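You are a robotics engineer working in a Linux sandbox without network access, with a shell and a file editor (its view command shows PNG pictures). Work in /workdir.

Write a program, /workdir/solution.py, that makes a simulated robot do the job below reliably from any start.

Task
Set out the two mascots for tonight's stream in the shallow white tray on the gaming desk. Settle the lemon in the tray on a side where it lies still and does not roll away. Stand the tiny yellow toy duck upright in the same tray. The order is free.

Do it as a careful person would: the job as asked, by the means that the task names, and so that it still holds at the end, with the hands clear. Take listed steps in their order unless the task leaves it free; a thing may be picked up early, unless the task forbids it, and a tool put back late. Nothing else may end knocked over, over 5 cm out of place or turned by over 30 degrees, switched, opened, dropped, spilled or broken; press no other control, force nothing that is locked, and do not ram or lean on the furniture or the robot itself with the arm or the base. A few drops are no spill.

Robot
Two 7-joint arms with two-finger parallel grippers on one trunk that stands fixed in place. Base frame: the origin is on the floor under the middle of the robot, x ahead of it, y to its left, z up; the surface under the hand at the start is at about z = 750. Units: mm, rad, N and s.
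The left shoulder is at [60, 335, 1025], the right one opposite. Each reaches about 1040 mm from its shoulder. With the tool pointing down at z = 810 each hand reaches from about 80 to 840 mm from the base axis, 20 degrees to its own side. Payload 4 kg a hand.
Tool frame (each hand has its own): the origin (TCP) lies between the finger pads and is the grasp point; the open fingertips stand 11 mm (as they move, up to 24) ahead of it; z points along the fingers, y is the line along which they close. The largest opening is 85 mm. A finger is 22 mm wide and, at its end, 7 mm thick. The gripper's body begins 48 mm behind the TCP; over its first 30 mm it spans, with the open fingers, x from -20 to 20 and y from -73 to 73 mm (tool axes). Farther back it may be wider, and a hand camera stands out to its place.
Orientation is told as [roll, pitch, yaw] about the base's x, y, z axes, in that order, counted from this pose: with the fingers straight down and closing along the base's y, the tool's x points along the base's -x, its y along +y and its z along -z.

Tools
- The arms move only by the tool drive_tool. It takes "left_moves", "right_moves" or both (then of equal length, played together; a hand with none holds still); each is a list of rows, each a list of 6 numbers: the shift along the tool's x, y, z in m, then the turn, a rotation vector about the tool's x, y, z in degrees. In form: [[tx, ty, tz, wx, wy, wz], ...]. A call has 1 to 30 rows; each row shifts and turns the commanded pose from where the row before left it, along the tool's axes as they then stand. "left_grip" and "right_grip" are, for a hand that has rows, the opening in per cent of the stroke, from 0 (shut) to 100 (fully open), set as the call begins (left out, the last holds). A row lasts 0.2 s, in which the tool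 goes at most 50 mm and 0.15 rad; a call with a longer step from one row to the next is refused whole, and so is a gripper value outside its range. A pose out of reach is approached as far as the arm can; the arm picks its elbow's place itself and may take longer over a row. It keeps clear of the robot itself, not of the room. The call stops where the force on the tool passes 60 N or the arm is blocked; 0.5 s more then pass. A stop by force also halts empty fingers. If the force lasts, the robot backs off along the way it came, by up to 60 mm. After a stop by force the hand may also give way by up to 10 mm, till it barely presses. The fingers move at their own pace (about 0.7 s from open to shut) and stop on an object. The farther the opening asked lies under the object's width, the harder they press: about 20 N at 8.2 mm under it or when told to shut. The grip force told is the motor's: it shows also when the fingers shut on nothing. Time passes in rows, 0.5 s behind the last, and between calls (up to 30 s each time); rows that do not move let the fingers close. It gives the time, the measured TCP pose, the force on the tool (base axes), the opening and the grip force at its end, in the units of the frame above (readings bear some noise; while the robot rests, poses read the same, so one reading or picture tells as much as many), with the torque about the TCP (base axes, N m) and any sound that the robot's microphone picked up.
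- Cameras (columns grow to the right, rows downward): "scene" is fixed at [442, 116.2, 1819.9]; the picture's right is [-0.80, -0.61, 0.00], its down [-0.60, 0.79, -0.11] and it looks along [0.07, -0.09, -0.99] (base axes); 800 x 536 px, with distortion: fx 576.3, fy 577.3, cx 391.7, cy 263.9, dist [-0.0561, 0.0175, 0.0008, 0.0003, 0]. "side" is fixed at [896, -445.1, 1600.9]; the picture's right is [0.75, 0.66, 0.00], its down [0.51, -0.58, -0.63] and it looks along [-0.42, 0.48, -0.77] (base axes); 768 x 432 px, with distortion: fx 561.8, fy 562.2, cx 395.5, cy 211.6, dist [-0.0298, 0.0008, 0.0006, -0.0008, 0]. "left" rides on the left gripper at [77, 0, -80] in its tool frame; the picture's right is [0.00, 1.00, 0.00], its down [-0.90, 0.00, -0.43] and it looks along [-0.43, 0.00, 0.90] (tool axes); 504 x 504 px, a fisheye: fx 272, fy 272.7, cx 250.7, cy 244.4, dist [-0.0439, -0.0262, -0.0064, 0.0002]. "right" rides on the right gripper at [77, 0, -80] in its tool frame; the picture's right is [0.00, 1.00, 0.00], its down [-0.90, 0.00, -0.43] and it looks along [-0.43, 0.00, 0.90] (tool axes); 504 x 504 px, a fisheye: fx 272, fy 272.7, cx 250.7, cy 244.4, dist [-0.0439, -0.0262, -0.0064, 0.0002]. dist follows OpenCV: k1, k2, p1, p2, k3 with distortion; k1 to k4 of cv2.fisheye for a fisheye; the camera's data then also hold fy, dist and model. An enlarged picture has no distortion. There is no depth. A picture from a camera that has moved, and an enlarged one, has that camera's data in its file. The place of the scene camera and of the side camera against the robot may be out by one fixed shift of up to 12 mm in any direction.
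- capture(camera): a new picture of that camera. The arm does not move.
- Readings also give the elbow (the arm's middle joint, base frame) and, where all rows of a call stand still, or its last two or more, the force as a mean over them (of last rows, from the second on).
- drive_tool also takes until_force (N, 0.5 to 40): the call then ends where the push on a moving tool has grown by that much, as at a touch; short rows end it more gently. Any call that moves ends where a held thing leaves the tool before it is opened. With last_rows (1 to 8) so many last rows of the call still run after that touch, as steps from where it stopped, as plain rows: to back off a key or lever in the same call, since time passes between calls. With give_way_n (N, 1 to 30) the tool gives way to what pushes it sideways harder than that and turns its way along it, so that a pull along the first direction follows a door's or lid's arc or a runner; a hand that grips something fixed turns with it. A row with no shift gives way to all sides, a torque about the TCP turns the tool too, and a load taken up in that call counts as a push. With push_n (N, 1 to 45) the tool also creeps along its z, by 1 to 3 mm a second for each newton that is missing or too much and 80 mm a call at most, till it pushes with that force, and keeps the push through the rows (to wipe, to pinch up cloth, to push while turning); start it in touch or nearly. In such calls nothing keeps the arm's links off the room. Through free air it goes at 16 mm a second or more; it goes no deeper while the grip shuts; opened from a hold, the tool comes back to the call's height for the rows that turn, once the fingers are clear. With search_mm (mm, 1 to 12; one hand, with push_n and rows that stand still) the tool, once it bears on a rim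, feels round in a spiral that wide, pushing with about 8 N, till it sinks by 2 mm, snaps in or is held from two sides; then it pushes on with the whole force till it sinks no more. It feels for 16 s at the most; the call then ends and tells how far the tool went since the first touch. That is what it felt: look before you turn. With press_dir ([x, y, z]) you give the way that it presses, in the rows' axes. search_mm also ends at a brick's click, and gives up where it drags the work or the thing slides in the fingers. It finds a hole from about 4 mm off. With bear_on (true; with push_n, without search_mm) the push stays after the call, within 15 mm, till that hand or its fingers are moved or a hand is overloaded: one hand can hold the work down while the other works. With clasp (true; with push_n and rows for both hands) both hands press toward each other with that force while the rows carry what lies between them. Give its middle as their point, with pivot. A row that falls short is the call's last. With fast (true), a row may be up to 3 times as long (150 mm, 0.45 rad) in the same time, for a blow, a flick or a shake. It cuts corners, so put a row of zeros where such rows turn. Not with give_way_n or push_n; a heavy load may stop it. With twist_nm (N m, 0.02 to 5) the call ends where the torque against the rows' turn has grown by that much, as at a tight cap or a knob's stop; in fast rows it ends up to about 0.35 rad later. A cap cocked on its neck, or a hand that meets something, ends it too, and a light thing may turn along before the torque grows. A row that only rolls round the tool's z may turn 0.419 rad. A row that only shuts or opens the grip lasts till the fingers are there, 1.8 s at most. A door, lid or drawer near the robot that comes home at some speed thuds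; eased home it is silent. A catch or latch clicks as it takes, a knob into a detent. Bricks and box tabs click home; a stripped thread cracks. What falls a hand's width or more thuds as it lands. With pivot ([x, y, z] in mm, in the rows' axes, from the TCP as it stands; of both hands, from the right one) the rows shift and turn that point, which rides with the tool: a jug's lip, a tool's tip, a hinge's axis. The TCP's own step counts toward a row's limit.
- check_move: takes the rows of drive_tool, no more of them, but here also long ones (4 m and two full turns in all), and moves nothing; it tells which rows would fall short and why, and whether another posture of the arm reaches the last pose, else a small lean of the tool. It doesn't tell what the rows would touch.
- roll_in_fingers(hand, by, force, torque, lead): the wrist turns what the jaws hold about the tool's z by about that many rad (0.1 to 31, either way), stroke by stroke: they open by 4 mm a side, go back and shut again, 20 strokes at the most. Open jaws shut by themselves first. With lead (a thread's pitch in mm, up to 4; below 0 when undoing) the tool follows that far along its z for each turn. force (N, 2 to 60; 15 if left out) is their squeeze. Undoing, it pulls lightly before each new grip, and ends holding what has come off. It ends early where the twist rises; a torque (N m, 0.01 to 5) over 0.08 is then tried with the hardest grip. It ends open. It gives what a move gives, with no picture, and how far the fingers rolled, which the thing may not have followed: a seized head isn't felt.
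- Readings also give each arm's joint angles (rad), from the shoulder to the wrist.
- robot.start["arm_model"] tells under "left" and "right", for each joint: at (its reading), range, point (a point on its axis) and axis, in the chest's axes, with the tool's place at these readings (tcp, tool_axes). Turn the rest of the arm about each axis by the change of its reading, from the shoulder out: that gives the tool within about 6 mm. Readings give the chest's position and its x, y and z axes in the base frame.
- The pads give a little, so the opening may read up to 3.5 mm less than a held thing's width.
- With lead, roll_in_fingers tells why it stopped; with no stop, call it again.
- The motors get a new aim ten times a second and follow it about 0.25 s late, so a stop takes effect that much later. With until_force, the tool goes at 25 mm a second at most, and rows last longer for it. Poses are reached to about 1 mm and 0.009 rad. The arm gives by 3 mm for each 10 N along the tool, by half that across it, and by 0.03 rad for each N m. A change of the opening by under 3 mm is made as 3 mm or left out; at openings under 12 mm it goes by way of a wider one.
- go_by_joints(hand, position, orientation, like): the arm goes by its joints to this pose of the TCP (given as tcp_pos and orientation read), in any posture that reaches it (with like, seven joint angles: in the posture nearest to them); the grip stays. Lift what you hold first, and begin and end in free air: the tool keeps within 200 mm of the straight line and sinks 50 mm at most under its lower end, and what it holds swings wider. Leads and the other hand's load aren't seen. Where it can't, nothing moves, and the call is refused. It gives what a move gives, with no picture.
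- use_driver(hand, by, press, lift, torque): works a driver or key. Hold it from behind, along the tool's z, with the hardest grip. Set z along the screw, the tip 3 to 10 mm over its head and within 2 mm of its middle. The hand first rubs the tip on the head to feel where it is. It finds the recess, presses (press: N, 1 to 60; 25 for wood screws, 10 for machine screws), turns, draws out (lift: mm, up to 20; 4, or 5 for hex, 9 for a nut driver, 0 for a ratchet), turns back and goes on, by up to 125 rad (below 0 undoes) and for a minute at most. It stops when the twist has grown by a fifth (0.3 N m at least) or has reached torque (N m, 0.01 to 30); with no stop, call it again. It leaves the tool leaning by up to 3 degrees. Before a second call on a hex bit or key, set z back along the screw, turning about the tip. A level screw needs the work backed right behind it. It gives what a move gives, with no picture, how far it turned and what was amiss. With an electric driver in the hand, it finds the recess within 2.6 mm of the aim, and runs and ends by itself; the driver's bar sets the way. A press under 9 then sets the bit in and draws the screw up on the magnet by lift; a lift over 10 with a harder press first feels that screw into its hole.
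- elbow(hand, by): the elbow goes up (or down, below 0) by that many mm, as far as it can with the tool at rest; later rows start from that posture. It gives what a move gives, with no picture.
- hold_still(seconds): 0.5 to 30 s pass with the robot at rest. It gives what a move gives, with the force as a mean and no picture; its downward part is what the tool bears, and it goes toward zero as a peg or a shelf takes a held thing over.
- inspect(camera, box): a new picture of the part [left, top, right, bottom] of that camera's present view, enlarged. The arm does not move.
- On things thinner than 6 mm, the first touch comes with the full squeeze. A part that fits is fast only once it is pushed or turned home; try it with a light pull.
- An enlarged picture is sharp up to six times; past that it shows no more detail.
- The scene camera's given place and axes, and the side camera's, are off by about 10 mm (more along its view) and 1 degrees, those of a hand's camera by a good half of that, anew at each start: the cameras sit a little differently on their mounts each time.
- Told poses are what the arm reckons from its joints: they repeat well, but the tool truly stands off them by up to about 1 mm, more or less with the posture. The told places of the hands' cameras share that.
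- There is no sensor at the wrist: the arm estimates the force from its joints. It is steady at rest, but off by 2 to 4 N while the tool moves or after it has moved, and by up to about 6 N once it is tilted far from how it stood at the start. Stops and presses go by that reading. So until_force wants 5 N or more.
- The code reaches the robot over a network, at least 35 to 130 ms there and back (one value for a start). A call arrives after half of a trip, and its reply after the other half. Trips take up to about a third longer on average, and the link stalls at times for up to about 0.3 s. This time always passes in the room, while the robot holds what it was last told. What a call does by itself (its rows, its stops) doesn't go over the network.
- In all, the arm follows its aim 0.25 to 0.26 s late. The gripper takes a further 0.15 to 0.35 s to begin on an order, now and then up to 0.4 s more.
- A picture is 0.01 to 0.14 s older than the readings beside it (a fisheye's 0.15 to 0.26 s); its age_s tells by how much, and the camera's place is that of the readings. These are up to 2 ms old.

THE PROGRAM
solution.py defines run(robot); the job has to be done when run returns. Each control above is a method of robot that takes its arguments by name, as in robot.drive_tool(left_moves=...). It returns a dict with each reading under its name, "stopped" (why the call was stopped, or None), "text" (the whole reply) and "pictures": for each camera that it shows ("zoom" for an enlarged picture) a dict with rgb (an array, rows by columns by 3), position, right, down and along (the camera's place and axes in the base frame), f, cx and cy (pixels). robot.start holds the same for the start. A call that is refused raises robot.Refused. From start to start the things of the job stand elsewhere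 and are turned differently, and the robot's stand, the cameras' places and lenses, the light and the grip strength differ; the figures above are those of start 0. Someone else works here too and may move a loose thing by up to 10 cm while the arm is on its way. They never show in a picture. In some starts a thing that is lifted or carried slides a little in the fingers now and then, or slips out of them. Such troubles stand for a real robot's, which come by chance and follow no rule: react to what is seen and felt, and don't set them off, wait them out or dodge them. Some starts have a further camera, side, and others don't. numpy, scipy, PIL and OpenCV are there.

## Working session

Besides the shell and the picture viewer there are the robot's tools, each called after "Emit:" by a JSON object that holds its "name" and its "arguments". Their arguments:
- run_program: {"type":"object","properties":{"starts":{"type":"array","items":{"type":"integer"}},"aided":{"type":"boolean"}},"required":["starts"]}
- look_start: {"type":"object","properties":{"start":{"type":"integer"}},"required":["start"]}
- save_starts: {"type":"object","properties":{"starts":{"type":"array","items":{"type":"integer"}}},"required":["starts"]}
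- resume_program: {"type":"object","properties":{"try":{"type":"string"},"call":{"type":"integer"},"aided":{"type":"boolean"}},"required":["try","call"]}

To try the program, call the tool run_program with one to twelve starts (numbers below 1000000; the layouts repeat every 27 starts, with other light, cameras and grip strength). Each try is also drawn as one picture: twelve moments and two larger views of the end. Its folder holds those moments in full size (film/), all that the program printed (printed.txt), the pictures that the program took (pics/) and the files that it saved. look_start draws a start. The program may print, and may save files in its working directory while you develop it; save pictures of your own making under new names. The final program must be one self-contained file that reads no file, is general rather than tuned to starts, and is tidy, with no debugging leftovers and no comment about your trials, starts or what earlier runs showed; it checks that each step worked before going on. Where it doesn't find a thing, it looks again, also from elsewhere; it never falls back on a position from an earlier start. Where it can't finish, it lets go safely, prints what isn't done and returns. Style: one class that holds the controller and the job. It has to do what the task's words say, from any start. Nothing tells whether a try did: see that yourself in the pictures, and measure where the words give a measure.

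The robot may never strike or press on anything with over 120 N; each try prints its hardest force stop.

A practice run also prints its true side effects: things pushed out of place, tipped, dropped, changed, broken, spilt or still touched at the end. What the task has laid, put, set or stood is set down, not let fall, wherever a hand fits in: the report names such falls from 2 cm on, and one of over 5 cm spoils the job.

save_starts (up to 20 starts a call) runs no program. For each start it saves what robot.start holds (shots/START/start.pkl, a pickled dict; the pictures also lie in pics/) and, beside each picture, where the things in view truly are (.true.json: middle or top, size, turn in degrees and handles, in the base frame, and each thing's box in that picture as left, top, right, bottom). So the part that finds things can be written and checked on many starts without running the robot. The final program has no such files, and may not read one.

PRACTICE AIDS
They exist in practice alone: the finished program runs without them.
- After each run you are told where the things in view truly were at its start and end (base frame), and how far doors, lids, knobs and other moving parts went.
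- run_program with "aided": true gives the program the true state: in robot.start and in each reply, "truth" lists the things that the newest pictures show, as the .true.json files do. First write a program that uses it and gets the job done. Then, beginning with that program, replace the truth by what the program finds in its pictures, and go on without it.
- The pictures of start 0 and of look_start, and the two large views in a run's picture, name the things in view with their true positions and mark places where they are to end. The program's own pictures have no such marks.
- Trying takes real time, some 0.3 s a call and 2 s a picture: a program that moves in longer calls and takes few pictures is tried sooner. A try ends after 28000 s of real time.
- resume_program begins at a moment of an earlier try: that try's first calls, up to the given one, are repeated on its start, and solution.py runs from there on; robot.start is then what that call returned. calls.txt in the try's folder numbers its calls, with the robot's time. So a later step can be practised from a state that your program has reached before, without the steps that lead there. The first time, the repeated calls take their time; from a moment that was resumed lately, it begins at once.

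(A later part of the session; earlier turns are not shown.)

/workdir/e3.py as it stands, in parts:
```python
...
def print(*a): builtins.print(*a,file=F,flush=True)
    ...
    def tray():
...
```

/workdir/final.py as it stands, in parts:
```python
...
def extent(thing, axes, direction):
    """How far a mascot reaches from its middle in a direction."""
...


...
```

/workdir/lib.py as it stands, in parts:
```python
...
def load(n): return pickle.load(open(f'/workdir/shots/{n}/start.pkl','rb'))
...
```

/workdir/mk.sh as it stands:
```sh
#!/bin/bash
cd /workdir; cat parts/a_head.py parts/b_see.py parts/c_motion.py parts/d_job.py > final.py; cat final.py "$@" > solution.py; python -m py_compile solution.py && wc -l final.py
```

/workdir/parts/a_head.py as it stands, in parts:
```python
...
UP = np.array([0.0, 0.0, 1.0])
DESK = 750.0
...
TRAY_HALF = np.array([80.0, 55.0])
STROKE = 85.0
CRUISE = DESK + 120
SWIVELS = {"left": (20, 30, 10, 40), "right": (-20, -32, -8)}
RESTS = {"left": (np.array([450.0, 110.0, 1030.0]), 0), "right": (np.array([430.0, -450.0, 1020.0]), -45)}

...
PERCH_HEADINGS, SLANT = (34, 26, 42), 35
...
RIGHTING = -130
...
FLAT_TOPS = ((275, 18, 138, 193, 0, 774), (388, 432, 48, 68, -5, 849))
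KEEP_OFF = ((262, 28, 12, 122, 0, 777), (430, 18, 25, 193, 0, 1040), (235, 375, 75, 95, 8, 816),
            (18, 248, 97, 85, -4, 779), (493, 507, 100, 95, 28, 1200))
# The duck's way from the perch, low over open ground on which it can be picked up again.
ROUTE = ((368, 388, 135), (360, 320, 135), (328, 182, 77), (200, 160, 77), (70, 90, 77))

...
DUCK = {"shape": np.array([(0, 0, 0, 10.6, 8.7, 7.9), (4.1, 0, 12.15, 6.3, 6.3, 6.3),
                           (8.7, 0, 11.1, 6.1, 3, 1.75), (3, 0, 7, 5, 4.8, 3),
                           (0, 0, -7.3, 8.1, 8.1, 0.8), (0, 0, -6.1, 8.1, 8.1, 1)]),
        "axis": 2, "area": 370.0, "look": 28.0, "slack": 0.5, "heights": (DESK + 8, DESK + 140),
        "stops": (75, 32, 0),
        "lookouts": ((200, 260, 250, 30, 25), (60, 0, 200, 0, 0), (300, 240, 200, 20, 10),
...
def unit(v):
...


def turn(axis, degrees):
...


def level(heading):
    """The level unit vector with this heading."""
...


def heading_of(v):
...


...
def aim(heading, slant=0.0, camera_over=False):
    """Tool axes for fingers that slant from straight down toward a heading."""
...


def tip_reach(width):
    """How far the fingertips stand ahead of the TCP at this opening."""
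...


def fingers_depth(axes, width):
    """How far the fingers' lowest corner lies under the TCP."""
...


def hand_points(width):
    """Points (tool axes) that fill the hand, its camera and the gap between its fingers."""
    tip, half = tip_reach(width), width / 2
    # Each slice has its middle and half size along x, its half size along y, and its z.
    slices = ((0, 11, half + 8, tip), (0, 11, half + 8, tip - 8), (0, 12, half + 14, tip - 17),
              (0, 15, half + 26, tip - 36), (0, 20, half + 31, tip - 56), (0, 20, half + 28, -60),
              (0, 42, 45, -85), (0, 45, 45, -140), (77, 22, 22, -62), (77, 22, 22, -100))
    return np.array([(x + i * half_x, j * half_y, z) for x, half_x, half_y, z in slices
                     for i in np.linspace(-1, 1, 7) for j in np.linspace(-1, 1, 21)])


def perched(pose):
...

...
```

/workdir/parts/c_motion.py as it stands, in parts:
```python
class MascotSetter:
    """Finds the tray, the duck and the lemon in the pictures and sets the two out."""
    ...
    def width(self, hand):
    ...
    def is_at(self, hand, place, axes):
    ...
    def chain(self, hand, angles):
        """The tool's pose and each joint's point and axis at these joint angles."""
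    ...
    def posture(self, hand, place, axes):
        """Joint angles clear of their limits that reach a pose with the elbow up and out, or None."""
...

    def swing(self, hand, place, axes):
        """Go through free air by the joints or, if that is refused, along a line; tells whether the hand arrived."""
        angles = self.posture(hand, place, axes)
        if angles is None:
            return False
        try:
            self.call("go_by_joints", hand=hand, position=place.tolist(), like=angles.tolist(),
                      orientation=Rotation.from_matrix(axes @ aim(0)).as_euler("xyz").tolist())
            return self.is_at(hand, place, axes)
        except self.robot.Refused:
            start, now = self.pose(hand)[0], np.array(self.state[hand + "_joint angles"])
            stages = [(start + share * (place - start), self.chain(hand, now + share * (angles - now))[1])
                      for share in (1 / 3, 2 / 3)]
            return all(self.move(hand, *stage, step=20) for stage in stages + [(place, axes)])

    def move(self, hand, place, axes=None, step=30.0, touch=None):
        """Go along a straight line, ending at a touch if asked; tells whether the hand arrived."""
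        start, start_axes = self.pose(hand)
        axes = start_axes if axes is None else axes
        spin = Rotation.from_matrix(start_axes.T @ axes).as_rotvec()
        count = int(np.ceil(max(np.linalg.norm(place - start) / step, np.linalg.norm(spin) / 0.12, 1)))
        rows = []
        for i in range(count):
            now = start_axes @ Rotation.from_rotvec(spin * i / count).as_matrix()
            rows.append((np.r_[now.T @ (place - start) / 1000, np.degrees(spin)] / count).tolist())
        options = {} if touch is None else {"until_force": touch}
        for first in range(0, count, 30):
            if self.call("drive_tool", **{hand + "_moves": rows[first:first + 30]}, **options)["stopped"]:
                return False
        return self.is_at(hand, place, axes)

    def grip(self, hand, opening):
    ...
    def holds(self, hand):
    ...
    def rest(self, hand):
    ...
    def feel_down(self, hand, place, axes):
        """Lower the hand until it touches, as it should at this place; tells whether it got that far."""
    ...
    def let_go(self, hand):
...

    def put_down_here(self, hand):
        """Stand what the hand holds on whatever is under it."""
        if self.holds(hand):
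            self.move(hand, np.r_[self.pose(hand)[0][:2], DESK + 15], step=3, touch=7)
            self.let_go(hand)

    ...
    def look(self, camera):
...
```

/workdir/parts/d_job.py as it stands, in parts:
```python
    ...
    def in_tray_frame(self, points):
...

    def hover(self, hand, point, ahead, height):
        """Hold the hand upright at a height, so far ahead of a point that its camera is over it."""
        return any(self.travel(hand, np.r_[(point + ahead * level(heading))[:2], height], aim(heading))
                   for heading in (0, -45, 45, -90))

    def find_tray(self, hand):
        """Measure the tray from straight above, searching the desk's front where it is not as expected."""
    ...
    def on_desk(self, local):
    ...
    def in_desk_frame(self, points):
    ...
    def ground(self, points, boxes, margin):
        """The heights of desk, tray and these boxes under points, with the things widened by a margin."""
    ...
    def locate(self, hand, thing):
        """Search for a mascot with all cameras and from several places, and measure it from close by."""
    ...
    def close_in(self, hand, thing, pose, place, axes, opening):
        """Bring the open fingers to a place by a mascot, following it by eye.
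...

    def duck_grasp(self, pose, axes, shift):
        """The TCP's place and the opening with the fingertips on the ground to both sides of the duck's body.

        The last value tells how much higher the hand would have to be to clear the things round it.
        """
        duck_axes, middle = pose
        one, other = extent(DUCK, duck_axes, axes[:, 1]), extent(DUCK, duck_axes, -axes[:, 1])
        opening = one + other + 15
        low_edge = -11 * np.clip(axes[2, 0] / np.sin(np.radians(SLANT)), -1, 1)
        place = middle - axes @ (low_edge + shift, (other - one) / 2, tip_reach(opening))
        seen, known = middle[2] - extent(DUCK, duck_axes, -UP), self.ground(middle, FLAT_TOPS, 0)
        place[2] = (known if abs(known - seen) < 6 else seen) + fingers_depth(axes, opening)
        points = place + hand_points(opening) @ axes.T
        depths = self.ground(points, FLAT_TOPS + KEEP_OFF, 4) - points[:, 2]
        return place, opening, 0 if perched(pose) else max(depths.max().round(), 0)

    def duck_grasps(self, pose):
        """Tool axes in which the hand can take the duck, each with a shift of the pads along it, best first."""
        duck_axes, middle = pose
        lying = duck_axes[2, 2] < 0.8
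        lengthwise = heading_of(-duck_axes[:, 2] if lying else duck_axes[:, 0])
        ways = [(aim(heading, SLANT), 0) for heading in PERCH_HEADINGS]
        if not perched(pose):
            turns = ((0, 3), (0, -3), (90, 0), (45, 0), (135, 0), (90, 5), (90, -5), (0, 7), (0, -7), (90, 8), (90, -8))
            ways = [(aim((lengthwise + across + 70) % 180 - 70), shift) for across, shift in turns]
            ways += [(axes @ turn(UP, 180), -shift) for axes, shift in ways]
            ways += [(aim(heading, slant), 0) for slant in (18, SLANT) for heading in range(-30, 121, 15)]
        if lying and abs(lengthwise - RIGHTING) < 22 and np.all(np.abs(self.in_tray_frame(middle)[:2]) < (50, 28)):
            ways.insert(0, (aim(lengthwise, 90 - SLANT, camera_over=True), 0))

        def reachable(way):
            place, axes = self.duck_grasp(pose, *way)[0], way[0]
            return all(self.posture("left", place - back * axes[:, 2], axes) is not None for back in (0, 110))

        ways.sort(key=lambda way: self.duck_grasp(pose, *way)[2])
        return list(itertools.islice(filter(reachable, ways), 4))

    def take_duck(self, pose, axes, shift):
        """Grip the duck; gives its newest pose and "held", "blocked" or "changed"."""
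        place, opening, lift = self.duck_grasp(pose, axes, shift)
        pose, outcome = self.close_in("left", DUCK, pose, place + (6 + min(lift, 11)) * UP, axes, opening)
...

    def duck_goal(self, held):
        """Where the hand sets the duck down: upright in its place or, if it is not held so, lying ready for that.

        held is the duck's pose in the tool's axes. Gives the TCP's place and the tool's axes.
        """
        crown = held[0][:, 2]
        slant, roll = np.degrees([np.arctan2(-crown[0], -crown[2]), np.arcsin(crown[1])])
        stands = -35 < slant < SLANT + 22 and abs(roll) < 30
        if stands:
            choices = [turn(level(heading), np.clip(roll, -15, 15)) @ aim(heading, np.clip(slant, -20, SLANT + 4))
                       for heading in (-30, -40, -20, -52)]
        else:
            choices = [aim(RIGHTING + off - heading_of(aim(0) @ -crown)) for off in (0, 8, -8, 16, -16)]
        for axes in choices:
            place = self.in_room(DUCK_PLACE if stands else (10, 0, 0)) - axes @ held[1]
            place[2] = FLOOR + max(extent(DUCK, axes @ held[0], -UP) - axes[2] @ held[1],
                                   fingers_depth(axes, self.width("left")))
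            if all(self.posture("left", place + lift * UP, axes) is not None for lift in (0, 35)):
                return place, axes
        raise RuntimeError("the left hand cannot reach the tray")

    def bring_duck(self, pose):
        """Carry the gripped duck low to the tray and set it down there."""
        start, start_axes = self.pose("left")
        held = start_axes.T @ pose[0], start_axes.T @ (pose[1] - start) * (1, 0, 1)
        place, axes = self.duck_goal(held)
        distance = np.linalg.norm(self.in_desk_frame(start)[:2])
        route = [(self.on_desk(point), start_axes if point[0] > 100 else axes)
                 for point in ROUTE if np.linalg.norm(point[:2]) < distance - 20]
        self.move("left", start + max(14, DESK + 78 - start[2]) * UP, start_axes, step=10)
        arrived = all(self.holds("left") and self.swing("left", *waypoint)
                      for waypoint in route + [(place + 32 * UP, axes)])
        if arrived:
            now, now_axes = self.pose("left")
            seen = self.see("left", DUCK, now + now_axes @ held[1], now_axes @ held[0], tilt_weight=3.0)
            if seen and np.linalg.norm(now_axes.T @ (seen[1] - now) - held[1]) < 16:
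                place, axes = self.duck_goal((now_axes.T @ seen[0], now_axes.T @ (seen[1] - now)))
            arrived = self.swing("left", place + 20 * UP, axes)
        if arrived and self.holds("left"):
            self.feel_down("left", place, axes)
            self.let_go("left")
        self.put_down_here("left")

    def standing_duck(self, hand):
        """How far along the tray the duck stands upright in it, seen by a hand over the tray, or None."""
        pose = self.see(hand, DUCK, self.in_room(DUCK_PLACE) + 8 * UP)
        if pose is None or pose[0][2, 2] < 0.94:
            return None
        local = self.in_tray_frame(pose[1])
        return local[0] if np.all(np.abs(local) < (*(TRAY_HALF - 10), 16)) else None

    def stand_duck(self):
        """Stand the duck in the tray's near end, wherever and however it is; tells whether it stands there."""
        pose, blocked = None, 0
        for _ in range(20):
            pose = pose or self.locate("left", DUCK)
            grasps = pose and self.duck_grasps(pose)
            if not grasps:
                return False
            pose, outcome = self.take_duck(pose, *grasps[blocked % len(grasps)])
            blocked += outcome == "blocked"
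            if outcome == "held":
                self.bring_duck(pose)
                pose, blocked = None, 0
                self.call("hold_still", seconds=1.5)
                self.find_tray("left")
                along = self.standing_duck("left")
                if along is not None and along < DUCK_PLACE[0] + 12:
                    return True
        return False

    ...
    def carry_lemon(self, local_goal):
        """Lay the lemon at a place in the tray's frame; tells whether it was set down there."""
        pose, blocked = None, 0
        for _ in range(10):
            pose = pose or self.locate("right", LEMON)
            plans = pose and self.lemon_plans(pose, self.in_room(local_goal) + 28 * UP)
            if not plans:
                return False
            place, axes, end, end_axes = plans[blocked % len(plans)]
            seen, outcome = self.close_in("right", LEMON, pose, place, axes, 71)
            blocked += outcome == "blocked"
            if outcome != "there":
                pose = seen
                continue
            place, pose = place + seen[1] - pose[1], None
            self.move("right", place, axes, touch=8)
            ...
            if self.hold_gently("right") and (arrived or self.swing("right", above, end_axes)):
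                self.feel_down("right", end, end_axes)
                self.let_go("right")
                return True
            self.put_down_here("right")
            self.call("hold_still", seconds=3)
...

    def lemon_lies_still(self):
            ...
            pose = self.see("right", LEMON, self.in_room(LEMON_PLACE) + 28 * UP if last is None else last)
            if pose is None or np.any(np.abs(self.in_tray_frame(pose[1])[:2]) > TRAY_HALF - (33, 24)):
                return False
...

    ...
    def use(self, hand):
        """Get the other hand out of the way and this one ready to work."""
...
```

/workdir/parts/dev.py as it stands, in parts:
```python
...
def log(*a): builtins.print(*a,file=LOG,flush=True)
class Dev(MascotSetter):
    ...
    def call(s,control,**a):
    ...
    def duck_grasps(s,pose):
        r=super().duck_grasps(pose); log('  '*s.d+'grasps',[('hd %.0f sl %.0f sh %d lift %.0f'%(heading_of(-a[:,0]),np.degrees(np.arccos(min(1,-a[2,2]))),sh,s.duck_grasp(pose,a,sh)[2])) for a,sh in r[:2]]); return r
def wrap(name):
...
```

```bash
cd /workdir; python - <<'E'
def sub(f,a,b):
    s=open(f).read(); assert s.count(a)==1,(f,a,s.count(a)); open(f,'w').write(s.replace(a,b))
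sub('parts/d_job.py','''            ways = [(aim((lengthwise + across + 70) % 180 - 70), shift) for across, shift in turns]
            ways += [(axes @ turn(UP, 180), -shift) for axes, shift in ways]
''','''            ways = [(aim(lengthwise + across + flip), sign * shift)
                    for across, shift in turns for flip, sign in ((0, 1), (180, -1))]
            ways.sort(key=lambda way: way[0][:, 0] @ level(20) > 0)
''')
E
cat > parts/hook.py <<'E'

class HOOK(Dev):
    def set_out(s):
        rng=np.random.default_rng(int(abs(s.state['left_tcp_pos'][0]*100))+SEED)
        s.use('left'); log('RESULT first',s.stand_duck())
        R=np.array([(384,425,135)]+list(ROUTE)+[(-47,0,58),(-47,0,40)],float)
        for k in range(NDROP):
            for _ in range(4):
                pose=s.locate('left',DUCK)
                if not pose: break
                pose,out=s.take_duck(pose,*s.duck_grasps(pose)[0])
                if out=='held': break
            else: break
            if not pose: break
            p,a=s.pose('left'); s.move('left',np.r_[p[:2],900],a)
            u=rng.uniform(*URANGE); i=int(u); P=R[i]+(u-i)*(R[i+1]-R[i])+np.r_[rng.normal(0,SIG,2),0]
            axes=aim(34 if P[0]>150 else -30,35); W=s.on_desk(P)
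            s.swing('left',s.on_desk((200,160,150)),axes) if P[0]>150 else None
            s.swing('left',np.r_[W[:2],900],axes); s.move('left',W,axes)
            s.grip('left',45); s.grip('left',0); s.call('hold_still',seconds=1.5); s.find_tray('left'); s.look('scene')
            t=s.T['toy duck']; t0=s.state['time_s']; n0=s.n
            log('RESULT drop',k,'at',P,'-> last seen',s.in_desk_frame(np.array(t['centre'])),'tilt',t['tilt'])
            ok=s.stand_duck(); t=s.T['toy duck']
            log('RESULT     ',ok,'calls',n0,s.n,'secs %.0f'%(s.state['time_s']-t0),s.in_tray_frame(np.array(t['centre'])),'tilt',t['tilt'])
            if not ok: break
        s.rest('left')
E
echo "SEED,NDROP,URANGE,SIG=0,6,(0.5,6.9),10" > parts/cfg.py; ./mk.sh parts/dev.py parts/cfg.py parts/hook.py
```

```text
907 final.py
```

Emit:
{"name": "run_program", "arguments": {"starts": [13,17,8], "aided": true}}

```text
start 13: the program ran to its end; ended at 1612 s after 1314 calls; force stops 0; side effects: duck tipped; blank tray was pushed out of place; picture: runs/015_start13/film.png
truly, at the start (base frame, mm): lemon middle [287.0, -309.0, 778.0], turned -109.0 degrees; badge blanks tray top [340.0, -160.0, 753.0], turned -90.0 degrees; toy duck middle [709.0, 246.0, 862.0], turned -26.0 degrees; headphone level knob middle [594.0, 151.0, 808.0], turned to 40.0 degrees (shut 0.0, open 270.0); monitor mono key middle [535.0, 144.0, 790.0], slid to -0.0 (shut 0.0, open 3.0); monitor volume knob middle [554.0, 212.0, 803.0], turned to 90.0 degrees (shut 0.0, open 270.0); midi keyboard c three key middle [512.0, -370.0, 777.0], turned to -0.0 degrees (shut 0.0, open 4.0); midi keyboard c sharp three key middle [533.0, -381.0, 783.0], turned to -0.0 degrees (shut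 0.0, open 4.0); midi keyboard d three key middle [507.0, -391.0, 777.0], turned to -0.0 degrees (shut 0.0, open 4.0); midi keyboard d sharp three key middle [533.0, -400.0, 783.0], turned to -0.0 degrees (shut 0.0, open 4.0); laptop save key middle [602.0, -232.0, 774.0], slid to -0.0 (shut 0.0, open 3.0); laptop undo key middle [602.0, -32.0, 774.0], slid to -0.0 (shut 0.0, open 3.0); midi keyboard e three key middle [512.0, -411.0, 777.0], turned to -0.0 degrees (shut 0.0, open 4.0); laptop record key middle [602.0, -192.0, 774.0], slid to -0.0 (shut 0.0, open 3.0); midi keyboard tone knob middle [617.0, -382.0, 797.0], turned to 0.0 degrees (shut 0.0, open 270.0); interface gain knob middle [680.0, 230.0, 829.0], turned to 0.0 degrees (shut 0.0, open 270.0)
truly, at the end (base frame, mm): lemon middle [287.0, -309.0, 778.0], turned -109.0 degrees; badge blanks tray top [384.0, -37.0, 753.0], turned -109.0 degrees; toy duck middle [391.0, -37.0, 760.0], turned 122.0 degrees; midi keyboard g three key middle [507.0, -449.0, 777.0], turned to -0.0 degrees (shut 0.0, open 4.0); midi keyboard a three key middle [507.0, -469.0, 777.0], turned to -0.0 degrees (shut 0.0, open 4.0); midi keyboard f three key middle [512.0, -428.0, 777.0], turned to -0.0 degrees (shut 0.0, open 4.0); monitor mono key middle [535.0, 144.0, 790.0], slid to -0.0 (shut 0.0, open 3.0); midi keyboard g sharp three key middle [533.0, -459.0, 783.0], turned to -0.0 degrees (shut 0.0, open 4.0); midi keyboard f sharp three key middle [533.0, -440.0, 783.0], turned to -0.0 degrees (shut 0.0, open 4.0); midi keyboard e three key middle [512.0, -411.0, 777.0], turned to -0.0 degrees (shut 0.0, open 4.0); midi keyboard b three key middle [512.0, -490.0, 777.0], turned to -0.0 degrees (shut 0.0, open 4.0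); midi keyboard a sharp three key middle [533.0, -479.0, 783.0], turned to -0.0 degrees (shut 0.0, open 4.0); midi keyboard d three key middle [507.0, -391.0, 777.0], turned to -0.0 degrees (shut 0.0, open 4.0); stream pad desk key middle [415.0, 124.0, 772.0], slid to -0.0 (shut 0.0, open 3.0); midi keyboard c four key middle [512.0, -507.0, 777.0], turned to -0.0 degrees (shut 0.0, open 4.0); stream pad booth key middle [408.0, 98.0, 772.0], slid to -0.0 (shut 0.0, open 3.0)
truly, parts that move: headphone level knob turns from 0 (shut) to 270 (open) degrees: 40 at the start, 40 to 40 on the way, 40 at the end; monitor mono key slides from 0 (shut) to 3 (open) mm: -0 at the start, -0 to -0 on the way, -0 at the end; monitor volume knob turns from 0 (shut) to 270 (open) degrees: 90 at the start, 90 to 90 on the way, 90 at the end; midi keyboard c three key turns from 0 (shut) to 4 (open) degrees: -0 at the start, -0 to -0 on the way, -0 at the end; midi keyboard c sharp three key turns from 0 (shut) to 4 (open) degrees: -0 at the start, -0 to -0 on the way, -0 at the end; midi keyboard d three key turns from 0 (shut) to 4 (open) degrees: -0 at the start, -0 to -0 on the way, -0 at the end; midi keyboard d sharp three key turns from 0 (shut) to 4 (open) degrees: -0 at the start, -0 to -0 on the way, -0 at the end; laptop save key slides from 0 (shut) to 3 (open) mm: -0 at the start, -0 to -0 on the way, -0 at the end

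start 17: the program ran to its end; ended at 1948 s after 1572 calls; force stops 0; side effects: duck tipped; pick jar tipped; card case was pushed out of place; blank tray was pushed out of place; pick jar was pushed out of place; keypad was pushed out of place; picture: runs/015_start17/film.png
truly, at the start (base frame, mm): lemon middle [315.0, -258.0, 778.0], turned 101.0 degrees; badge blanks tray top [390.0, -110.0, 753.0], turned -90.0 degrees; toy duck middle [804.0, 272.0, 862.0], turned 109.0 degrees; monitor mono key middle [585.0, 194.0, 790.0], slid to -0.0 (shut 0.0, open 3.0); headphone level knob middle [644.0, 201.0, 808.0], turned to 40.0 degrees (shut 0.0, open 270.0); stream pad desk key middle [450.0, 148.0, 772.0], slid to -0.0 (shut 0.0, open 3.0); monitor volume knob middle [604.0, 262.0, 803.0], turned to 90.0 degrees (shut 0.0, open 270.0); stream pad booth key middle [448.0, 121.0, 772.0], slid to -0.0 (shut 0.0, open 3.0); stream pad intro key middle [452.0, 174.0, 772.0], slid to -0.0 (shut 0.0, open 3.0); stream pad break key middle [446.0, 95.0, 772.0], slid to -0.0 (shut 0.0, open 3.0); stream pad live key middle [454.0, 200.0, 772.0], slid to -0.0 (shut 0.0, open 3.0); stream pad cam one key middle [424.0, 149.0, 772.0], slid to -0.0 (shut 0.0, open 3.0); stream pad cam two key middle [422.0, 123.0, 772.0], slid to -0.0 (shut 0.0, open 3.0); stream pad clip key middle [426.0, 176.0, 772.0], slid to -0.0 (shut 0.0, open 3.0); stream pad end key middle [444.0, 68.0, 772.0], slid to -0.0 (shut 0.0, open 3.0); stream pad chat key middle [420.0, 97.0, 772.0], slid to -0.0 (shut 0.0, open 3.0)
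truly, at the end (base frame, mm): lemon middle [315.0, -258.0, 778.0], turned 101.0 degrees; badge blanks tray top [453.0, 36.0, 753.0], turned -165.0 degrees; toy duck middle [454.0, 34.0, 760.0], turned 118.0 degrees; wireless mouse middle [427.0, -535.0, 773.0], turned -115.0 degrees; midi keyboard d four key middle [557.0, -478.0, 777.0], turned to -0.0 degrees (shut 0.0, open 4.0); midi keyboard a three key middle [557.0, -419.0, 777.0], turned to -0.0 degrees (shut 0.0, open 4.0); midi keyboard c four key middle [562.0, -457.0, 777.0], turned to -0.0 degrees (shut 0.0, open 4.0); midi keyboard b three key middle [562.0, -440.0, 777.0], turned to -0.0 degrees (shut 0.0, open 4.0); midi keyboard g three key middle [557.0, -399.0, 777.0], turned to -0.0 degrees (shut 0.0, open 4.0); midi keyboard e four key middle [562.0, -499.0, 777.0], turned to -0.0 degrees (shut 0.0, open 4.0); stream pad end key middle [527.0, 188.0, 772.0], slid to -0.0 (shut 0.0, open 3.0); midi keyboard c sharp four key middle [583.0, -468.0, 783.0], turned to -0.0 degrees (shut 0.0, open 4.0); midi keyboard a sharp three key middle [583.0, -429.0, 783.0], turned to -0.0 degrees (shut 0.0, open 4.0); midi keyboard f four key middle [562.0, -516.0, 777.0], turned to -0.0 degrees (shut 0.0, open 4.0); finger ring middle [365.0, -381.0, 752.0], turned -90.0 degrees; midi keyboard d sharp four key middle [583.0, -488.0, 783.0], turned to -0.0 degrees (shut 0.0, open 4.0)
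truly, parts that move: monitor mono key slides from 0 (shut) to 3 (open) mm: -0 at the start, -0 to 1.7 on the way, -0 at the end; headphone level knob turns from 0 (shut) to 270 (open) degrees: 40 at the start, 40 to 40 on the way, 40 at the end; stream pad desk key slides from 0 (shut) to 3 (open) mm: -0 at the start, -0 to -0 on the way, -0 at the end; monitor volume knob turns from 0 (shut) to 270 (open) degrees: 90 at the start, 90 to 90 on the way, 90 at the end; stream pad booth key slides from 0 (shut) to 3 (open) mm: -0 at the start, -0 to -0 on the way, -0 at the end; stream pad intro key slides from 0 (shut) to 3 (open) mm: -0 at the start, -0 to -0 on the way, -0 at the end; stream pad break key slides from 0 (shut) to 3 (open) mm: -0 at the start, -0 to -0 on the way, -0 at the end; stream pad live key slides from 0 (shut) to 3 (open) mm: -0 at the start, -0 to -0 on the way, -0 at the end

start 8: the program ran to its end; ended at 182 s after 176 calls; force stops 0; side effects: duck tipped; duck was dropped, not set down; toy duck was let fall 13 cm into its place; picture: runs/015_start8/film.png
truly, at the start (base frame, mm): lemon middle [285.0, -349.0, 778.0], turned -177.0 degrees; badge blanks tray top [290.0, -160.0, 753.0], turned -90.0 degrees; toy duck middle [681.0, 261.0, 862.0], turned 172.0 degrees; headphone level knob middle [544.0, 151.0, 808.0], turned to 40.0 degrees (shut 0.0, open 270.0); monitor mono key middle [485.0, 144.0, 790.0], slid to -0.0 (shut 0.0, open 3.0); monitor volume knob middle [504.0, 212.0, 803.0], turned to 90.0 degrees (shut 0.0, open 270.0); stream pad desk key middle [350.0, 98.0, 772.0], slid to -0.0 (shut 0.0, open 3.0); stream pad booth key middle [348.0, 71.0, 772.0], slid to -0.0 (shut 0.0,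 open 3.0); stream pad intro key middle [352.0, 124.0, 772.0], slid to -0.0 (shut 0.0, open 3.0); stream pad break key middle [346.0, 45.0, 772.0], slid to -0.0 (shut 0.0, open 3.0); midi keyboard c sharp three key middle [483.0, -381.0, 783.0], turned to -0.0 degrees (shut 0.0, open 4.0); midi keyboard c three key middle [462.0, -370.0, 777.0], turned to -0.0 degrees (shut 0.0, open 4.0); stream pad live key middle [354.0, 150.0, 772.0], slid to -0.0 (shut 0.0, open 3.0); stream pad end key middle [344.0, 18.0, 772.0], slid to -0.0 (shut 0.0, open 3.0); stream pad cam one key middle [324.0, 99.0, 772.0], slid to -0.0 (shut 0.0, open 3.0); midi keyboard d sharp three key middle [483.0, -400.0, 783.0], turned to -0.0 degrees (shut 0.0, open 4.0)
truly, at the end (base frame, mm): lemon middle [285.0, -349.0, 778.0], turned -177.0 degrees; badge blanks tray top [290.0, -160.0, 753.0], turned -90.0 degrees; toy duck middle [620.0, 286.0, 757.0], turned -159.0 degrees; midi keyboard g sharp three key middle [483.0, -459.0, 783.0], turned to -0.0 degrees (shut 0.0, open 4.0); midi keyboard f sharp three key middle [483.0, -439.0, 783.0], turned to -0.0 degrees (shut 0.0, open 4.0); midi keyboard g three key middle [457.0, -449.0, 777.0], turned to -0.0 degrees (shut 0.0, open 4.0); headphone level knob middle [544.0, 151.0, 808.0], turned to 40.0 degrees (shut 0.0, open 270.0); midi keyboard a sharp three key middle [483.0, -479.0, 783.0], turned to -0.0 degrees (shut 0.0, open 4.0); midi keyboard a three key middle [457.0, -469.0, 777.0], turned to -0.0 degrees (shut 0.0, open 4.0); monitor mono key middle [485.0, 144.0, 790.0], slid to -0.0 (shut 0.0, open 3.0); midi keyboard f three key middle [462.0, -428.0, 777.0], turned to -0.0 degrees (shut 0.0, open 4.0); midi keyboard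 e three key middle [462.0, -411.0, 777.0], turned to -0.0 degrees (shut 0.0, open 4.0); midi keyboard d sharp three key middle [483.0, -400.0, 783.0], turned to -0.0 degrees (shut 0.0, open 4.0); midi keyboard b three key middle [462.0, -490.0, 777.0], turned to -0.0 degrees (shut 0.0, open 4.0); midi keyboard d three key middle [457.0, -390.0, 777.0], turned to -0.0 degrees (shut 0.0, open 4.0); midi keyboard c four key middle [462.0, -507.0, 777.0], turned to -0.0 degrees (shut 0.0, open 4.0)
truly, parts that move: headphone level knob turns from 0 (shut) to 270 (open) degrees: 40 at the start, 40 to 40 on the way, 40 at the end; monitor mono key slides from 0 (shut) to 3 (open) mm: -0 at the start, -0 to -0 on the way, -0 at the end; monitor volume knob turns from 0 (shut) to 270 (open) degrees: 90 at the start, 90 to 90 on the way, 90 at the end; stream pad desk key slides from 0 (shut) to 3 (open) mm: -0 at the start, -0 to -0 on the way, -0 at the end; stream pad booth key slides from 0 (shut) to 3 (open) mm: -0 at the start, -0 to -0 on the way, -0 at the end; stream pad intro key slides from 0 (shut) to 3 (open) mm: -0 at the start, -0 to -0 on the way, -0 at the end; stream pad break key slides from 0 (shut) to 3 (open) mm: -0 at the start, -0 to -0 on the way, -0 at the end; midi keyboard c sharp three key turns from 0 (shut) to 4 (open) degrees: -0 at the start, -0 to -0 on the way, -0 at the end
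```

```bash
cd /workdir; for d in $(ls -d runs/015_*); do echo == $d; grep -E 'RESULT|Trace|Error' $d/log.txt | cut -c8-; done
```

```text
== runs/015_start13
first True
drop 0 at [324.3 246.4 105.3] -> last seen [326.9 242.5   4. ] tilt 90
     True calls 85 517 secs 573 [-50.1   0.5  13. ] tilt 0
drop 1 at [323.6 226.9  90.1] -> last seen [340.7 270.6   4. ] tilt 96
     False calls 549 1313 secs 896 [9.3 4.9 7. ] tilt 96
== runs/015_start17
first True
drop 0 at [118.5 109.6  77. ] -> last seen [104.7 111.1   5. ] tilt 120
     True calls 88 174 secs 118 [-59.5   8.9  13. ] tilt 0
drop 1 at [367.1 378.5 135. ] -> last seen [353.8 364.1 103. ] tilt 107
     True calls 207 427 secs 267 [-47.1   0.   13. ] tilt 0
drop 2 at [364.9 364.1 135. ] -> last seen [379.8 375.  109. ] tilt 0
     True calls 460 502 secs 49 [-44.4   0.6  13. ] tilt 0
drop 3 at [275.2 173.7  77. ] -> last seen [260.9 152.5  27. ] tilt 105
     True calls 535 771 secs 311 [-47.6   3.7  13. ] tilt 0
drop 4 at [369.2 400.4 135. ] -> last seen [305.7 345.3  40. ] tilt 107
     False calls 804 1570 secs 944 [2.1 1.4 7. ] tilt 96
== runs/015_start8
first True
drop 0 at [369.4 410.1 135. ] -> last seen [331.2 448.7   4. ] tilt 90
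     False calls 88 174 secs 73 [331.  449.2   4. ] tilt 90
```

```bash
cd /workdir
awk '/RESULT drop 0/{f=1} f' runs/015_start13/log.txt | sed -E 's/ +/ /g; s/q \[[^]]*\]//; s/stopped in row ([0-9]+) \(left hand\): the force.*/STOP\1/' | grep -vE 'find_tray left|locate' | awk '/sl 55/{g=1} g' | cut -c1-125 | head -64
```

```text
grasps ['hd 46 sl 55 sh 0 lift 0', 'hd 46 sl 0 sh -3 lift 0']
take_duck
 . 132 dr l t175 [ 398.7 -161.3 941.2]  F [-0.4 0.5 0.1] w 41.5 0.0 
 . 133 go l t179 [ 397. -109.4 869.8]  F [ 2.7 -0.4 0.6] w 41.5 0.2 
 . 134 dr l t181 [ 396.9 -109.3 823.6]  F [ 2.6 1. -0.3] w 41.2 0.0 
 . 135 dr l t182 [ 397. -109.1 824. ]  F [ 1.8 1.1 -1.5] w 38.5 0.0 
 see 137 left duck [ 344. -163.3 760.6] yaw -43 tilt 89 crown 46 ERR [-1.1 -3. -0.3] true tilt 90
 . 138 dr l t185 [ 372. -137.1 802.6]  F [ 2.7 -0.6 -0.1] w 38.5 0.1 
 see 140 left duck [ 344.2 -162.8 760.4] yaw -43 tilt 88 crown 46 ERR [-0.9 -2.5 -0.5] true tilt 90
 . 141 dr l t187 [ 353.8 -154.8 782.9]  F [ 1.1 -0.5 -0.6] w 38.5 0.0 
 see 143 left duck [ 344.9 -162. 761.4] yaw -42 tilt 87 crown 46 ERR [-0.2 -1.7 0.5] true tilt 90
 . 144 dr l t188 [ 355.7 -154.5 781.1]  F [ 0.4 0.3 -1. ] w 38.5 0.1 
 feel_down left
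 . 145 dr l t191 [ 353.8 -154.8 774.8]  F [1.9 0.3 0.2] w 38.5 0.0 STOP12
 feel_down => True
 . 146 dr l t192 [ 353.6 -154.6 775.9]  F [ 2.9 0.6 -0.3] w 38.5 0.0 
 . 147 dr l t193 [ 353.8 -154.6 776.5]  F [2.7 0.5 0.7] w 20.5 38.6 
take_duck => held
bring_duck
 . 148 dr l t195 [ 353.9 -153.7 827.4]  F [ 2.9 -0.8 0.3] w 20.5 38.6 
 . 149 go l t198 [303.7 -84.1 787.2]  F [0.6 0. 1.5] w 0.0 27.5 stopped (left hand): the held thing left the tool; the comman
 put_down_here left
 put_down_here => None
bring_duck => None
 . 151 dr l t201 [324.6 -71.7 870.1]  F [ 1.9 -0.7 -1.2] w 0.0 27.5 
 . 152 go l t204 [ 392.3 -161.1 917.9]  F [-0.9 0.1 0.5] w 0.0 27.5 
find_tray => (array([ 329.8, -144.4, 753. ]), np.float64(-3.6))
standing_duck left
 see 156 left duck [ 280.7 -113.5 760.4] yaw 162 tilt 98 crown 70 ERR [-2.7 -0.2 -0.8] true tilt 96
standing_duck => None
 see 158 left duck [ 280.7 -113.4 760.4] yaw 163 tilt 98 crown 70 ERR [-2.7 -0.1 -0.8] true tilt 96
 . 159 go l t208 [ 336. -113.6 898.3]  F [ 0.4 -0.9 0.1] w 0.0 27.2 
 see 161 left duck [ 281. -113.6 758. ] yaw 163 tilt 92 crown 72 ERR [-2.5 -0.2 -2.8] true tilt 96
grasps ['hd 120 sl 18 sh 0 lift 8', 'hd 72 sl 0 sh -3 lift 10']
take_duck
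 . 162 dr l t211 [ 336.4 -113.1 943.5]  F [-0.4 0.1 -0.2] w 0.0 27.9 
 . 163 go l t218 [ 294. -134.8 870.2]  F [-0.8 -0.3 -0.8] w 0.0 27.7 
 . 164 dr l t218 [ 294.7 -134.3 863.5]  F [-1.3 0.4 -0.6] w 0.0 27.6 
 . 165 dr l t220 [ 294.5 -134.1 863. ]  F [-0.7 0. -0.4] w 38.8 0.1 
 see 167 left duck [ 284.1 -114.4 759.8] yaw 163 tilt 96 crown 71 ERR [ 0.8 -1.1 -1.4] true tilt 96
 . 168 dr l t222 [ 290.4 -123.9 824.6]  F [ 0.9 -0.1 0.2] w 38.8 0.0 
 see 170 left duck [ 283.3 -114.3 759.9] yaw 163 tilt 97 crown 71 ERR [-0. -1. -1.3] true tilt 96
 . 171 dr l t224 [ 285.3 -114.8 793.8]  F [ 0. -0.4 0.5] w 38.8 0.0 
 see 173 left duck [ 283.2 -113.9 760.2] yaw 163 tilt 97 crown 71 ERR [-0.2 -0.6 -1.1] true tilt 96
 . 174 dr l t226 [ 284.5 -114.4 791.9]  F [0.1 0.1 0.9] w 38.8 0.1 
 . 175 dr l t228 [ 284.2 -115.4 784.5]  F [-0.9 -0.5 -0.9] w 38.8 0.1 
 . 176 dr l t229 [ 284.1 -115.5 784.7]  F [-0.7 -0.7 -0.4] w 20.8 38.7 
take_duck => held
bring_duck
 . 177 dr l t231 [ 284.5 -115.5 828.4]  F [ 0.5 -0.1 0. ] w 0.0 30.9 stopped in row 5 (left hand): the held thing left the to
 put_down_here left
 put_down_here => None
bring_duck => None
 . 179 dr l t234 [ 286.2 -120.2 873.4]  F [ 0.3 0.5 -0.4] w 0.0 31.0 
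 . 180 go l t241 [ 384.8 -144.6 917.6]  F [-0.7 -0.3 0.1] w 0.0 31.0 
find_tray => (array([ 330.1, -144.3, 753. ]), np.float64(-3.5))
standing_duck left
 see 184 left duck [ 266.1 -123.2 760.4] yaw 37 tilt 93 crown 128 ERR [-2.4 -0.1 -0.9] true tilt 90
standing_duck => None
 see 186 left duck [ 266.2 -123.2 760.5] yaw 37 tilt 92 crown 128 ERR [-2.3 -0.1 -0.7] true tilt 90
 . 187 go l t245 [ 321.3 -123.1 898.8]  F [0.4 0.1 1. ] w 0.0 31.3 
 see 189 left duck [ 266.6 -123.7 761.1] yaw 38 tilt 89 crown 127 ERR [-1.9 -0.5 0. ] true tilt 90
grasps ['hd -53 sl 0 sh 3 lift 10', 'hd -53 sl 0 sh -3 lift 10']
take_duck
```

```bash
cd /workdir; python - <<'E'
def sub(f,a,b):
    s=open(f).read(); assert s.count(a)==1,(f,a,s.count(a)); open(f,'w').write(s.replace(a,b))
def between(f,a,b,new):
    s=open(f).read(); i=s.index(a); j=s.index(b,i); open(f,'w').write(s[:i]+new+s[j:])
A,C,D='parts/a_head.py','parts/c_motion.py','parts/d_job.py'
between(C,"    def swing(","    def move(",'''    def swing(self, hand, place, axes):
        """Go through free air by the joints, in enough stages to keep near a line; tells whether the hand arrived."""
        goal = self.posture(hand, place, axes)
        if goal is None:
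            return False
        start, now = self.pose(hand)[0], np.array(self.state[hand + "_joint angles"])
        strays = np.array([self.chain(hand, now + share * (goal - now))[0] - start - share * (place - start)
                           for share in (0.25, 0.5, 0.75)])
        count = int(np.sqrt(max(-strays[:, 2].min() / 8, np.linalg.norm(strays, axis=1).max() / 40))) + 1
        for stage in range(1, count + 1):
            angles, position = now + (goal - now) * stage / count, start + (place - start) * stage / count
            turned = axes if stage == count else self.chain(hand, angles)[1]
            try:
                self.call("go_by_joints", hand=hand, position=position.tolist(), like=angles.tolist(),
                          orientation=Rotation.from_matrix(turned @ aim(0)).as_euler("xyz").tolist())
            except self.robot.Refused:
                self.move(hand, position, turned, step=20)
            if self.state["stopped"]:
                return False
        return self.is_at(hand, place, axes)

''')
sub(A,"ROUTE = ((368, 388, 135), (360, 320, 135),","ROUTE = ((384, 400, 131), (362, 330, 131),")
sub(A,"CRUISE = DESK + 120\n","CRUISE = DESK + 120\nATTEMPTS = 16\n")
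between(D,"    def duck_grasp(","    def duck_goal(",'''    def duck_grasp(self, pose, axes, shift):
        """The TCP's place and the opening with the fingertips on the ground to both sides of the duck's body.

        shift is how far the duck is off the middle of the fingers, along the tool's x and y.
        """
        duck_axes, middle = pose
        one, other = extent(DUCK, duck_axes, axes[:, 1]), extent(DUCK, duck_axes, -axes[:, 1])
        opening = one + other + 15
        low_edge = -11 * np.clip(axes[2, 0] / np.sin(np.radians(SLANT)), -1, 1)
        place = middle - axes @ (shift[0] + low_edge, shift[1] + (other - one) / 2, tip_reach(opening))
        seen, known = middle[2] - extent(DUCK, duck_axes, -UP), self.ground(middle, FLAT_TOPS, 0)
        place[2] = (known if abs(known - seen) < 6 else seen) + fingers_depth(axes, opening)
        return place, opening

    def overlap(self, pose, axes, shift, margin):
        """How much higher than in this grasp the hand has to be to clear the things round the duck by a margin."""
        if perched(pose):
            return 0
        place, opening = self.duck_grasp(pose, axes, shift)
        points = place + hand_points(opening) @ axes.T
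        around = [box for box in FLAT_TOPS + KEEP_OFF if self.ground(pose[1], [box], 0) < pose[1][2]]
        return max((self.ground(points, around, margin) - points[:, 2]).max().round(), 0)

    def duck_grasps(self, pose):
        """Tool axes and shifts with which the hand can take the duck, the roomiest and surest first."""
        duck_axes, middle = pose
        lying = duck_axes[2, 2] < 0.8
        lengthwise = heading_of(-duck_axes[:, 2] if lying else duck_axes[:, 0])
        shifts = list(itertools.product((0, 3, -3, 6, -6, 8, -8), (0, 5, -5)))

        def drawback(way):
            axes, shift = way
            along = -axes[:, 0] @ level(lengthwise)
            awkward = (10 * (1 - along ** 2) + 1.5 * abs(shift[0] - 3 * along) + abs(shift[1])
                       + 30 * abs(axes[2, 0]) + 8 * (axes[:, 0] @ level(20) > 0))
            return awkward + 10 * sum(self.overlap(pose, axes, shift, margin) for margin in (4, 1.5, -1))

        def reachable(way):
            place, axes = self.duck_grasp(pose, *way)[0], way[0]
            return all(self.posture("left", place - back * axes[:, 2], axes) is not None for back in (0, 110))

        if perched(pose):
            ways = [(aim(heading, SLANT), (0, 0)) for heading in PERCH_HEADINGS]
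        else:
            aims = [aim(lengthwise + across) for across in range(0, 360, 18)]
            aims += [aim(heading, 20) for heading in range(-40, 121, 20)]
            ways = sorted((min(((axes, shift) for shift in shifts), key=drawback) for axes in aims), key=drawback)
        if lying and abs(lengthwise - RIGHTING) < 22:
            righting = aim(lengthwise, 90 - SLANT, camera_over=True), (0, 0)
            if self.over_tray(middle) and self.overlap(pose, *righting, 6) == 0:
                ways.insert(0, righting)
        return list(itertools.islice(filter(reachable, ways), 4))

    def take_duck(self, pose, axes, shift):
        """Grip the duck; gives its newest pose and "held", "blocked" or "changed".

        In a corner of the tray the fingers reach too little of it to lift it, and slide it to the middle instead.
        """
        place, opening = self.duck_grasp(pose, axes, shift)
        lift = self.overlap(pose, axes, shift, 1.5)
        cornered = lift > 5 and self.over_tray(pose[1])
        lift = lift if cornered or lift <= 5 else 0
        pose, outcome = self.close_in("left", DUCK, pose, place + (6 + lift) * UP, axes, opening)
        if outcome != "there":
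            return pose, outcome
        place = self.duck_grasp(pose, axes, shift)[0] + lift * UP
        self.move("left", place + 6 * UP, axes, touch=8)
        if lift > 0:
            self.move("left", place, axes, step=1, touch=6)
        elif self.feel_down("left", place, axes):
            self.move("left", self.pose("left")[0] + 1.2 * UP, axes)
        else:
            return pose, "blocked"
        self.grip("left", 0)
        if not self.holds("left") or self.width("left") > opening - 6:
            self.grip("left", opening)
            return None, "blocked"
        if not cornered:
            return pose, "held"
        self.move("left", self.pose("left")[0] + 28 * unit((self.tray[1] - pose[1]) * (1, 1, 0)), axes, step=4)
        self.let_go("left")
        return None, "changed"

''')
sub(D,"    def hover(",'''    def over_tray(self, point, margin=0):
        return np.all(np.abs(self.in_tray_frame(point)[:2]) < TRAY_HALF - margin)

    def hover(''')
sub(D,"for point in ROUTE if np.linalg.norm(point[:2]) < distance - 20]","for point in ROUTE if perched(pose) or np.linalg.norm(point[:2]) < distance - 20]")
sub(D,"max(14, DESK + 78 - start[2])","max(10, DESK + 70 - start[2])")
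sub(D,'"""Carry the gripped duck low to the tray and set it down there."""','"""Carry the gripped duck low to the tray; tells whether it was set down there."""')
between(D,'''        if arrived and self.holds("left"):''',"    def standing_duck(",'''        if arrived and self.holds("left"):
            return self.set_down("left", place, axes)
        self.put_down_here("left")
        return False

''')
sub(C,"    def put_down_here(",'''    def set_down(self, hand, place, axes):
        """Lower what the hand holds to the ground and let go; tells whether it was held until then."""
        self.feel_down(hand, place, axes)
        held = self.holds(hand)
        self.let_go(hand)
        return held

    def put_down_here(''')
between(D,'''        local = self.in_tray_frame(pose[1])
        return local[0]''',"    def stand_duck(",'''        along, _, height = self.in_tray_frame(pose[1])
        return along if self.over_tray(pose[1], 10) and height < 16 else None

''')
sub(D,"for _ in range(20):","for _ in range(ATTEMPTS):")
sub(D,'''                self.bring_duck(pose)
                pose, blocked = None, 0
''','''                placed, pose, blocked = self.bring_duck(pose), None, 0
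''')
sub(D,'''along = self.standing_duck("left")
''','''along = self.standing_duck("left") if placed else None
''')
sub(D,'''                self.feel_down("right", end, end_axes)
                self.let_go("right")
                return True
''','''                if self.set_down("right", end, end_axes):
                    return True
''')
sub(D,"np.any(np.abs(self.in_tray_frame(pose[1])[:2]) > TRAY_HALF - (33, 24))","not self.over_tray(pose[1], (33, 24))")
sub(A,'''    return np.array([(x + i * half_x, j * half_y, z) for x, half_x, half_y, z in slices
                     for i in np.linspace(-1, 1, 7) for j in np.linspace(-1, 1, 21)])''','''    grid = np.mgrid[-1:1:5j, -1:1:17j, 0:1].reshape(3, -1).T
    return np.concatenate([grid * (half_x, half_y, 0) + (x, 0, z) for x, half_x, half_y, z in slices])''')
sub('parts/dev.py',"sh %d lift %.0f'","sh %s lift %.0f'"); sub('parts/dev.py',"s.duck_grasp(pose,a,sh)[2]","s.overlap(pose,a,sh,1.5)")
E
./mk.sh parts/dev.py
cat > t15.py <<'E'
# arm clearance along logged joint paths
import sys,pickle,glob
from final import *
class R: pass
def segd(P,a,b):
    a,b=np.array(a,float),np.array(b,float); t=np.clip((P-a)@(b-a)/((b-a)@(b-a)),0,1); return np.linalg.norm(P-a-t[:,None]*(b-a),axis=1)
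def boxd(P,x,y,hx,hy,yaw,lo,hi):
    l=(P-(x,y,(lo+hi)/2))@turn(UP,yaw); d=np.abs(l)-(hx,hy,(hi-lo)/2); return np.linalg.norm(np.maximum(d,0),axis=1)+np.minimum(d.max(1),0)
OBS={'mic':lambda P:np.minimum(segd(P,(88,515,750),(88,515,1080))-20,segd(P,(20,553,1100),(160,475,1085))-48),'cable':lambda P:segd(P,(200,456,1000),(200,456,1060))-8,
 'lid':lambda P:boxd(P,425,18,18,193,0,774,1040),'speaker':lambda P:boxd(P,493,507,100,95,28,920,1200),'jar':lambda P:segd(P,(18,390,750),(18,390,817))-35,
 'mixer':lambda P:boxd(P,235,375,75,95,8,700,814),'laptop':lambda P:boxd(P,275,18,138,193,0,700,776),'pad':lambda P:boxd(P,18,248,97,85,-4,700,777),'midi':lambda P:boxd(P,222,-380,88,185,0,700,800)}
def body(m,h,q,w=30):
    t,ax,P,_=m.chain(h,q); H=t+hand_points(w)[::3]@ax.T; s=np.linspace(0,1,9)[:,None]
    A=np.r_[P[5]+s*(t-140*ax[:,2]-P[5]),P[5]+s*(P[3]-P[5]),P[3]+s*(P[1]-P[3])]
    return np.r_[H,A],np.r_[np.zeros(len(H)),[48]*18,[60]*9],t
def check(d,verbose=False):
    L=pickle.load(open(d+'/log.pkl','rb')); r=R(); r.start=dict(L['start'],pictures={}); m=MascotSetter(r)
    o=[np.array(t.get('top',t.get('centre'))) for t in r.start['truth'] if t['name']=='badge blanks tray'] if r.start.get('truth') else []
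    o=(o[0] if o else L['tray'][1])*(1,1,0); worst={}; sag=(0,0)
    last={h:np.array(r.start[h+'_joint angles']) for h in('left','right')}
    for n,c,ql,qr in L['Q']:
        for h,q in(('left',ql),('right',qr)):
            if np.abs(q-last[h]).max()<0.01: continue
            T=[]
            for s in np.linspace(0,1,7) if c=='go_by_joints' else [1]:
                P,rad,t=body(m,h,last[h]+s*(q-last[h])); T.append(t)
                for k,f in OBS.items():
                    v=(f(P-o)-rad).min()
                    if v<worst.get(k,(999,))[0]: worst[k]=(round(v),n)
            if c=='go_by_joints':
                T=np.array(T); g=(T[0,2]+np.linspace(0,1,7)*(T[-1,2]-T[0,2])-T[:,2]).max(); sag=max(sag,(round(g),n))
            last[h]=q
    print(d[5:],'sag',sag,' '.join('%s %d@%d'%(k,*v) for k,v in worst.items() if v[0]<45))
if __name__=='__main__':
    for d in sys.argv[1:]: check(d)
E
python t15.py runs/008_* runs/009_start{22,4,6,10,17,8,19} runs/015_start13
```

```text
946 final.py
008_start23 sag (9, 19) mic 11@22 cable 17@22 pad 32@47
008_start7 sag (13, 58) mic 33@42 cable 42@35 speaker 25@41 pad 32@47
009_start22 sag (40, 1) mic 16@46 cable 30@47 speaker 8@40 laptop 43@50 pad 32@50 midi 8@89
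009_start4 sag (11, 58) mic 26@22 cable 29@26 lid 40@46 speaker 24@41 laptop 42@47 pad 32@47
009_start6 sag (52, 96) mic 11@20 cable 18@23 lid 39@43 speaker 35@35 laptop 43@45 pad 33@45
009_start10 sag (12, 49) mic 18@22 cable 23@22 speaker 32@29 pad 33@39
009_start17 sag (12, 20) mic 41@40 speaker 38@35 pad 32@44
009_start8 sag (10, 19) mic 36@42 speaker 17@38 laptop 43@47 pad 31@47 midi 44@90
009_start19 sag (12, 52) mic 27@22 cable 33@22 speaker 44@29 pad 33@39
015_start13 sag (76, 355) mic 6@448 lid 15@574 mixer 15@571 laptop 10@104 pad -38@463
```

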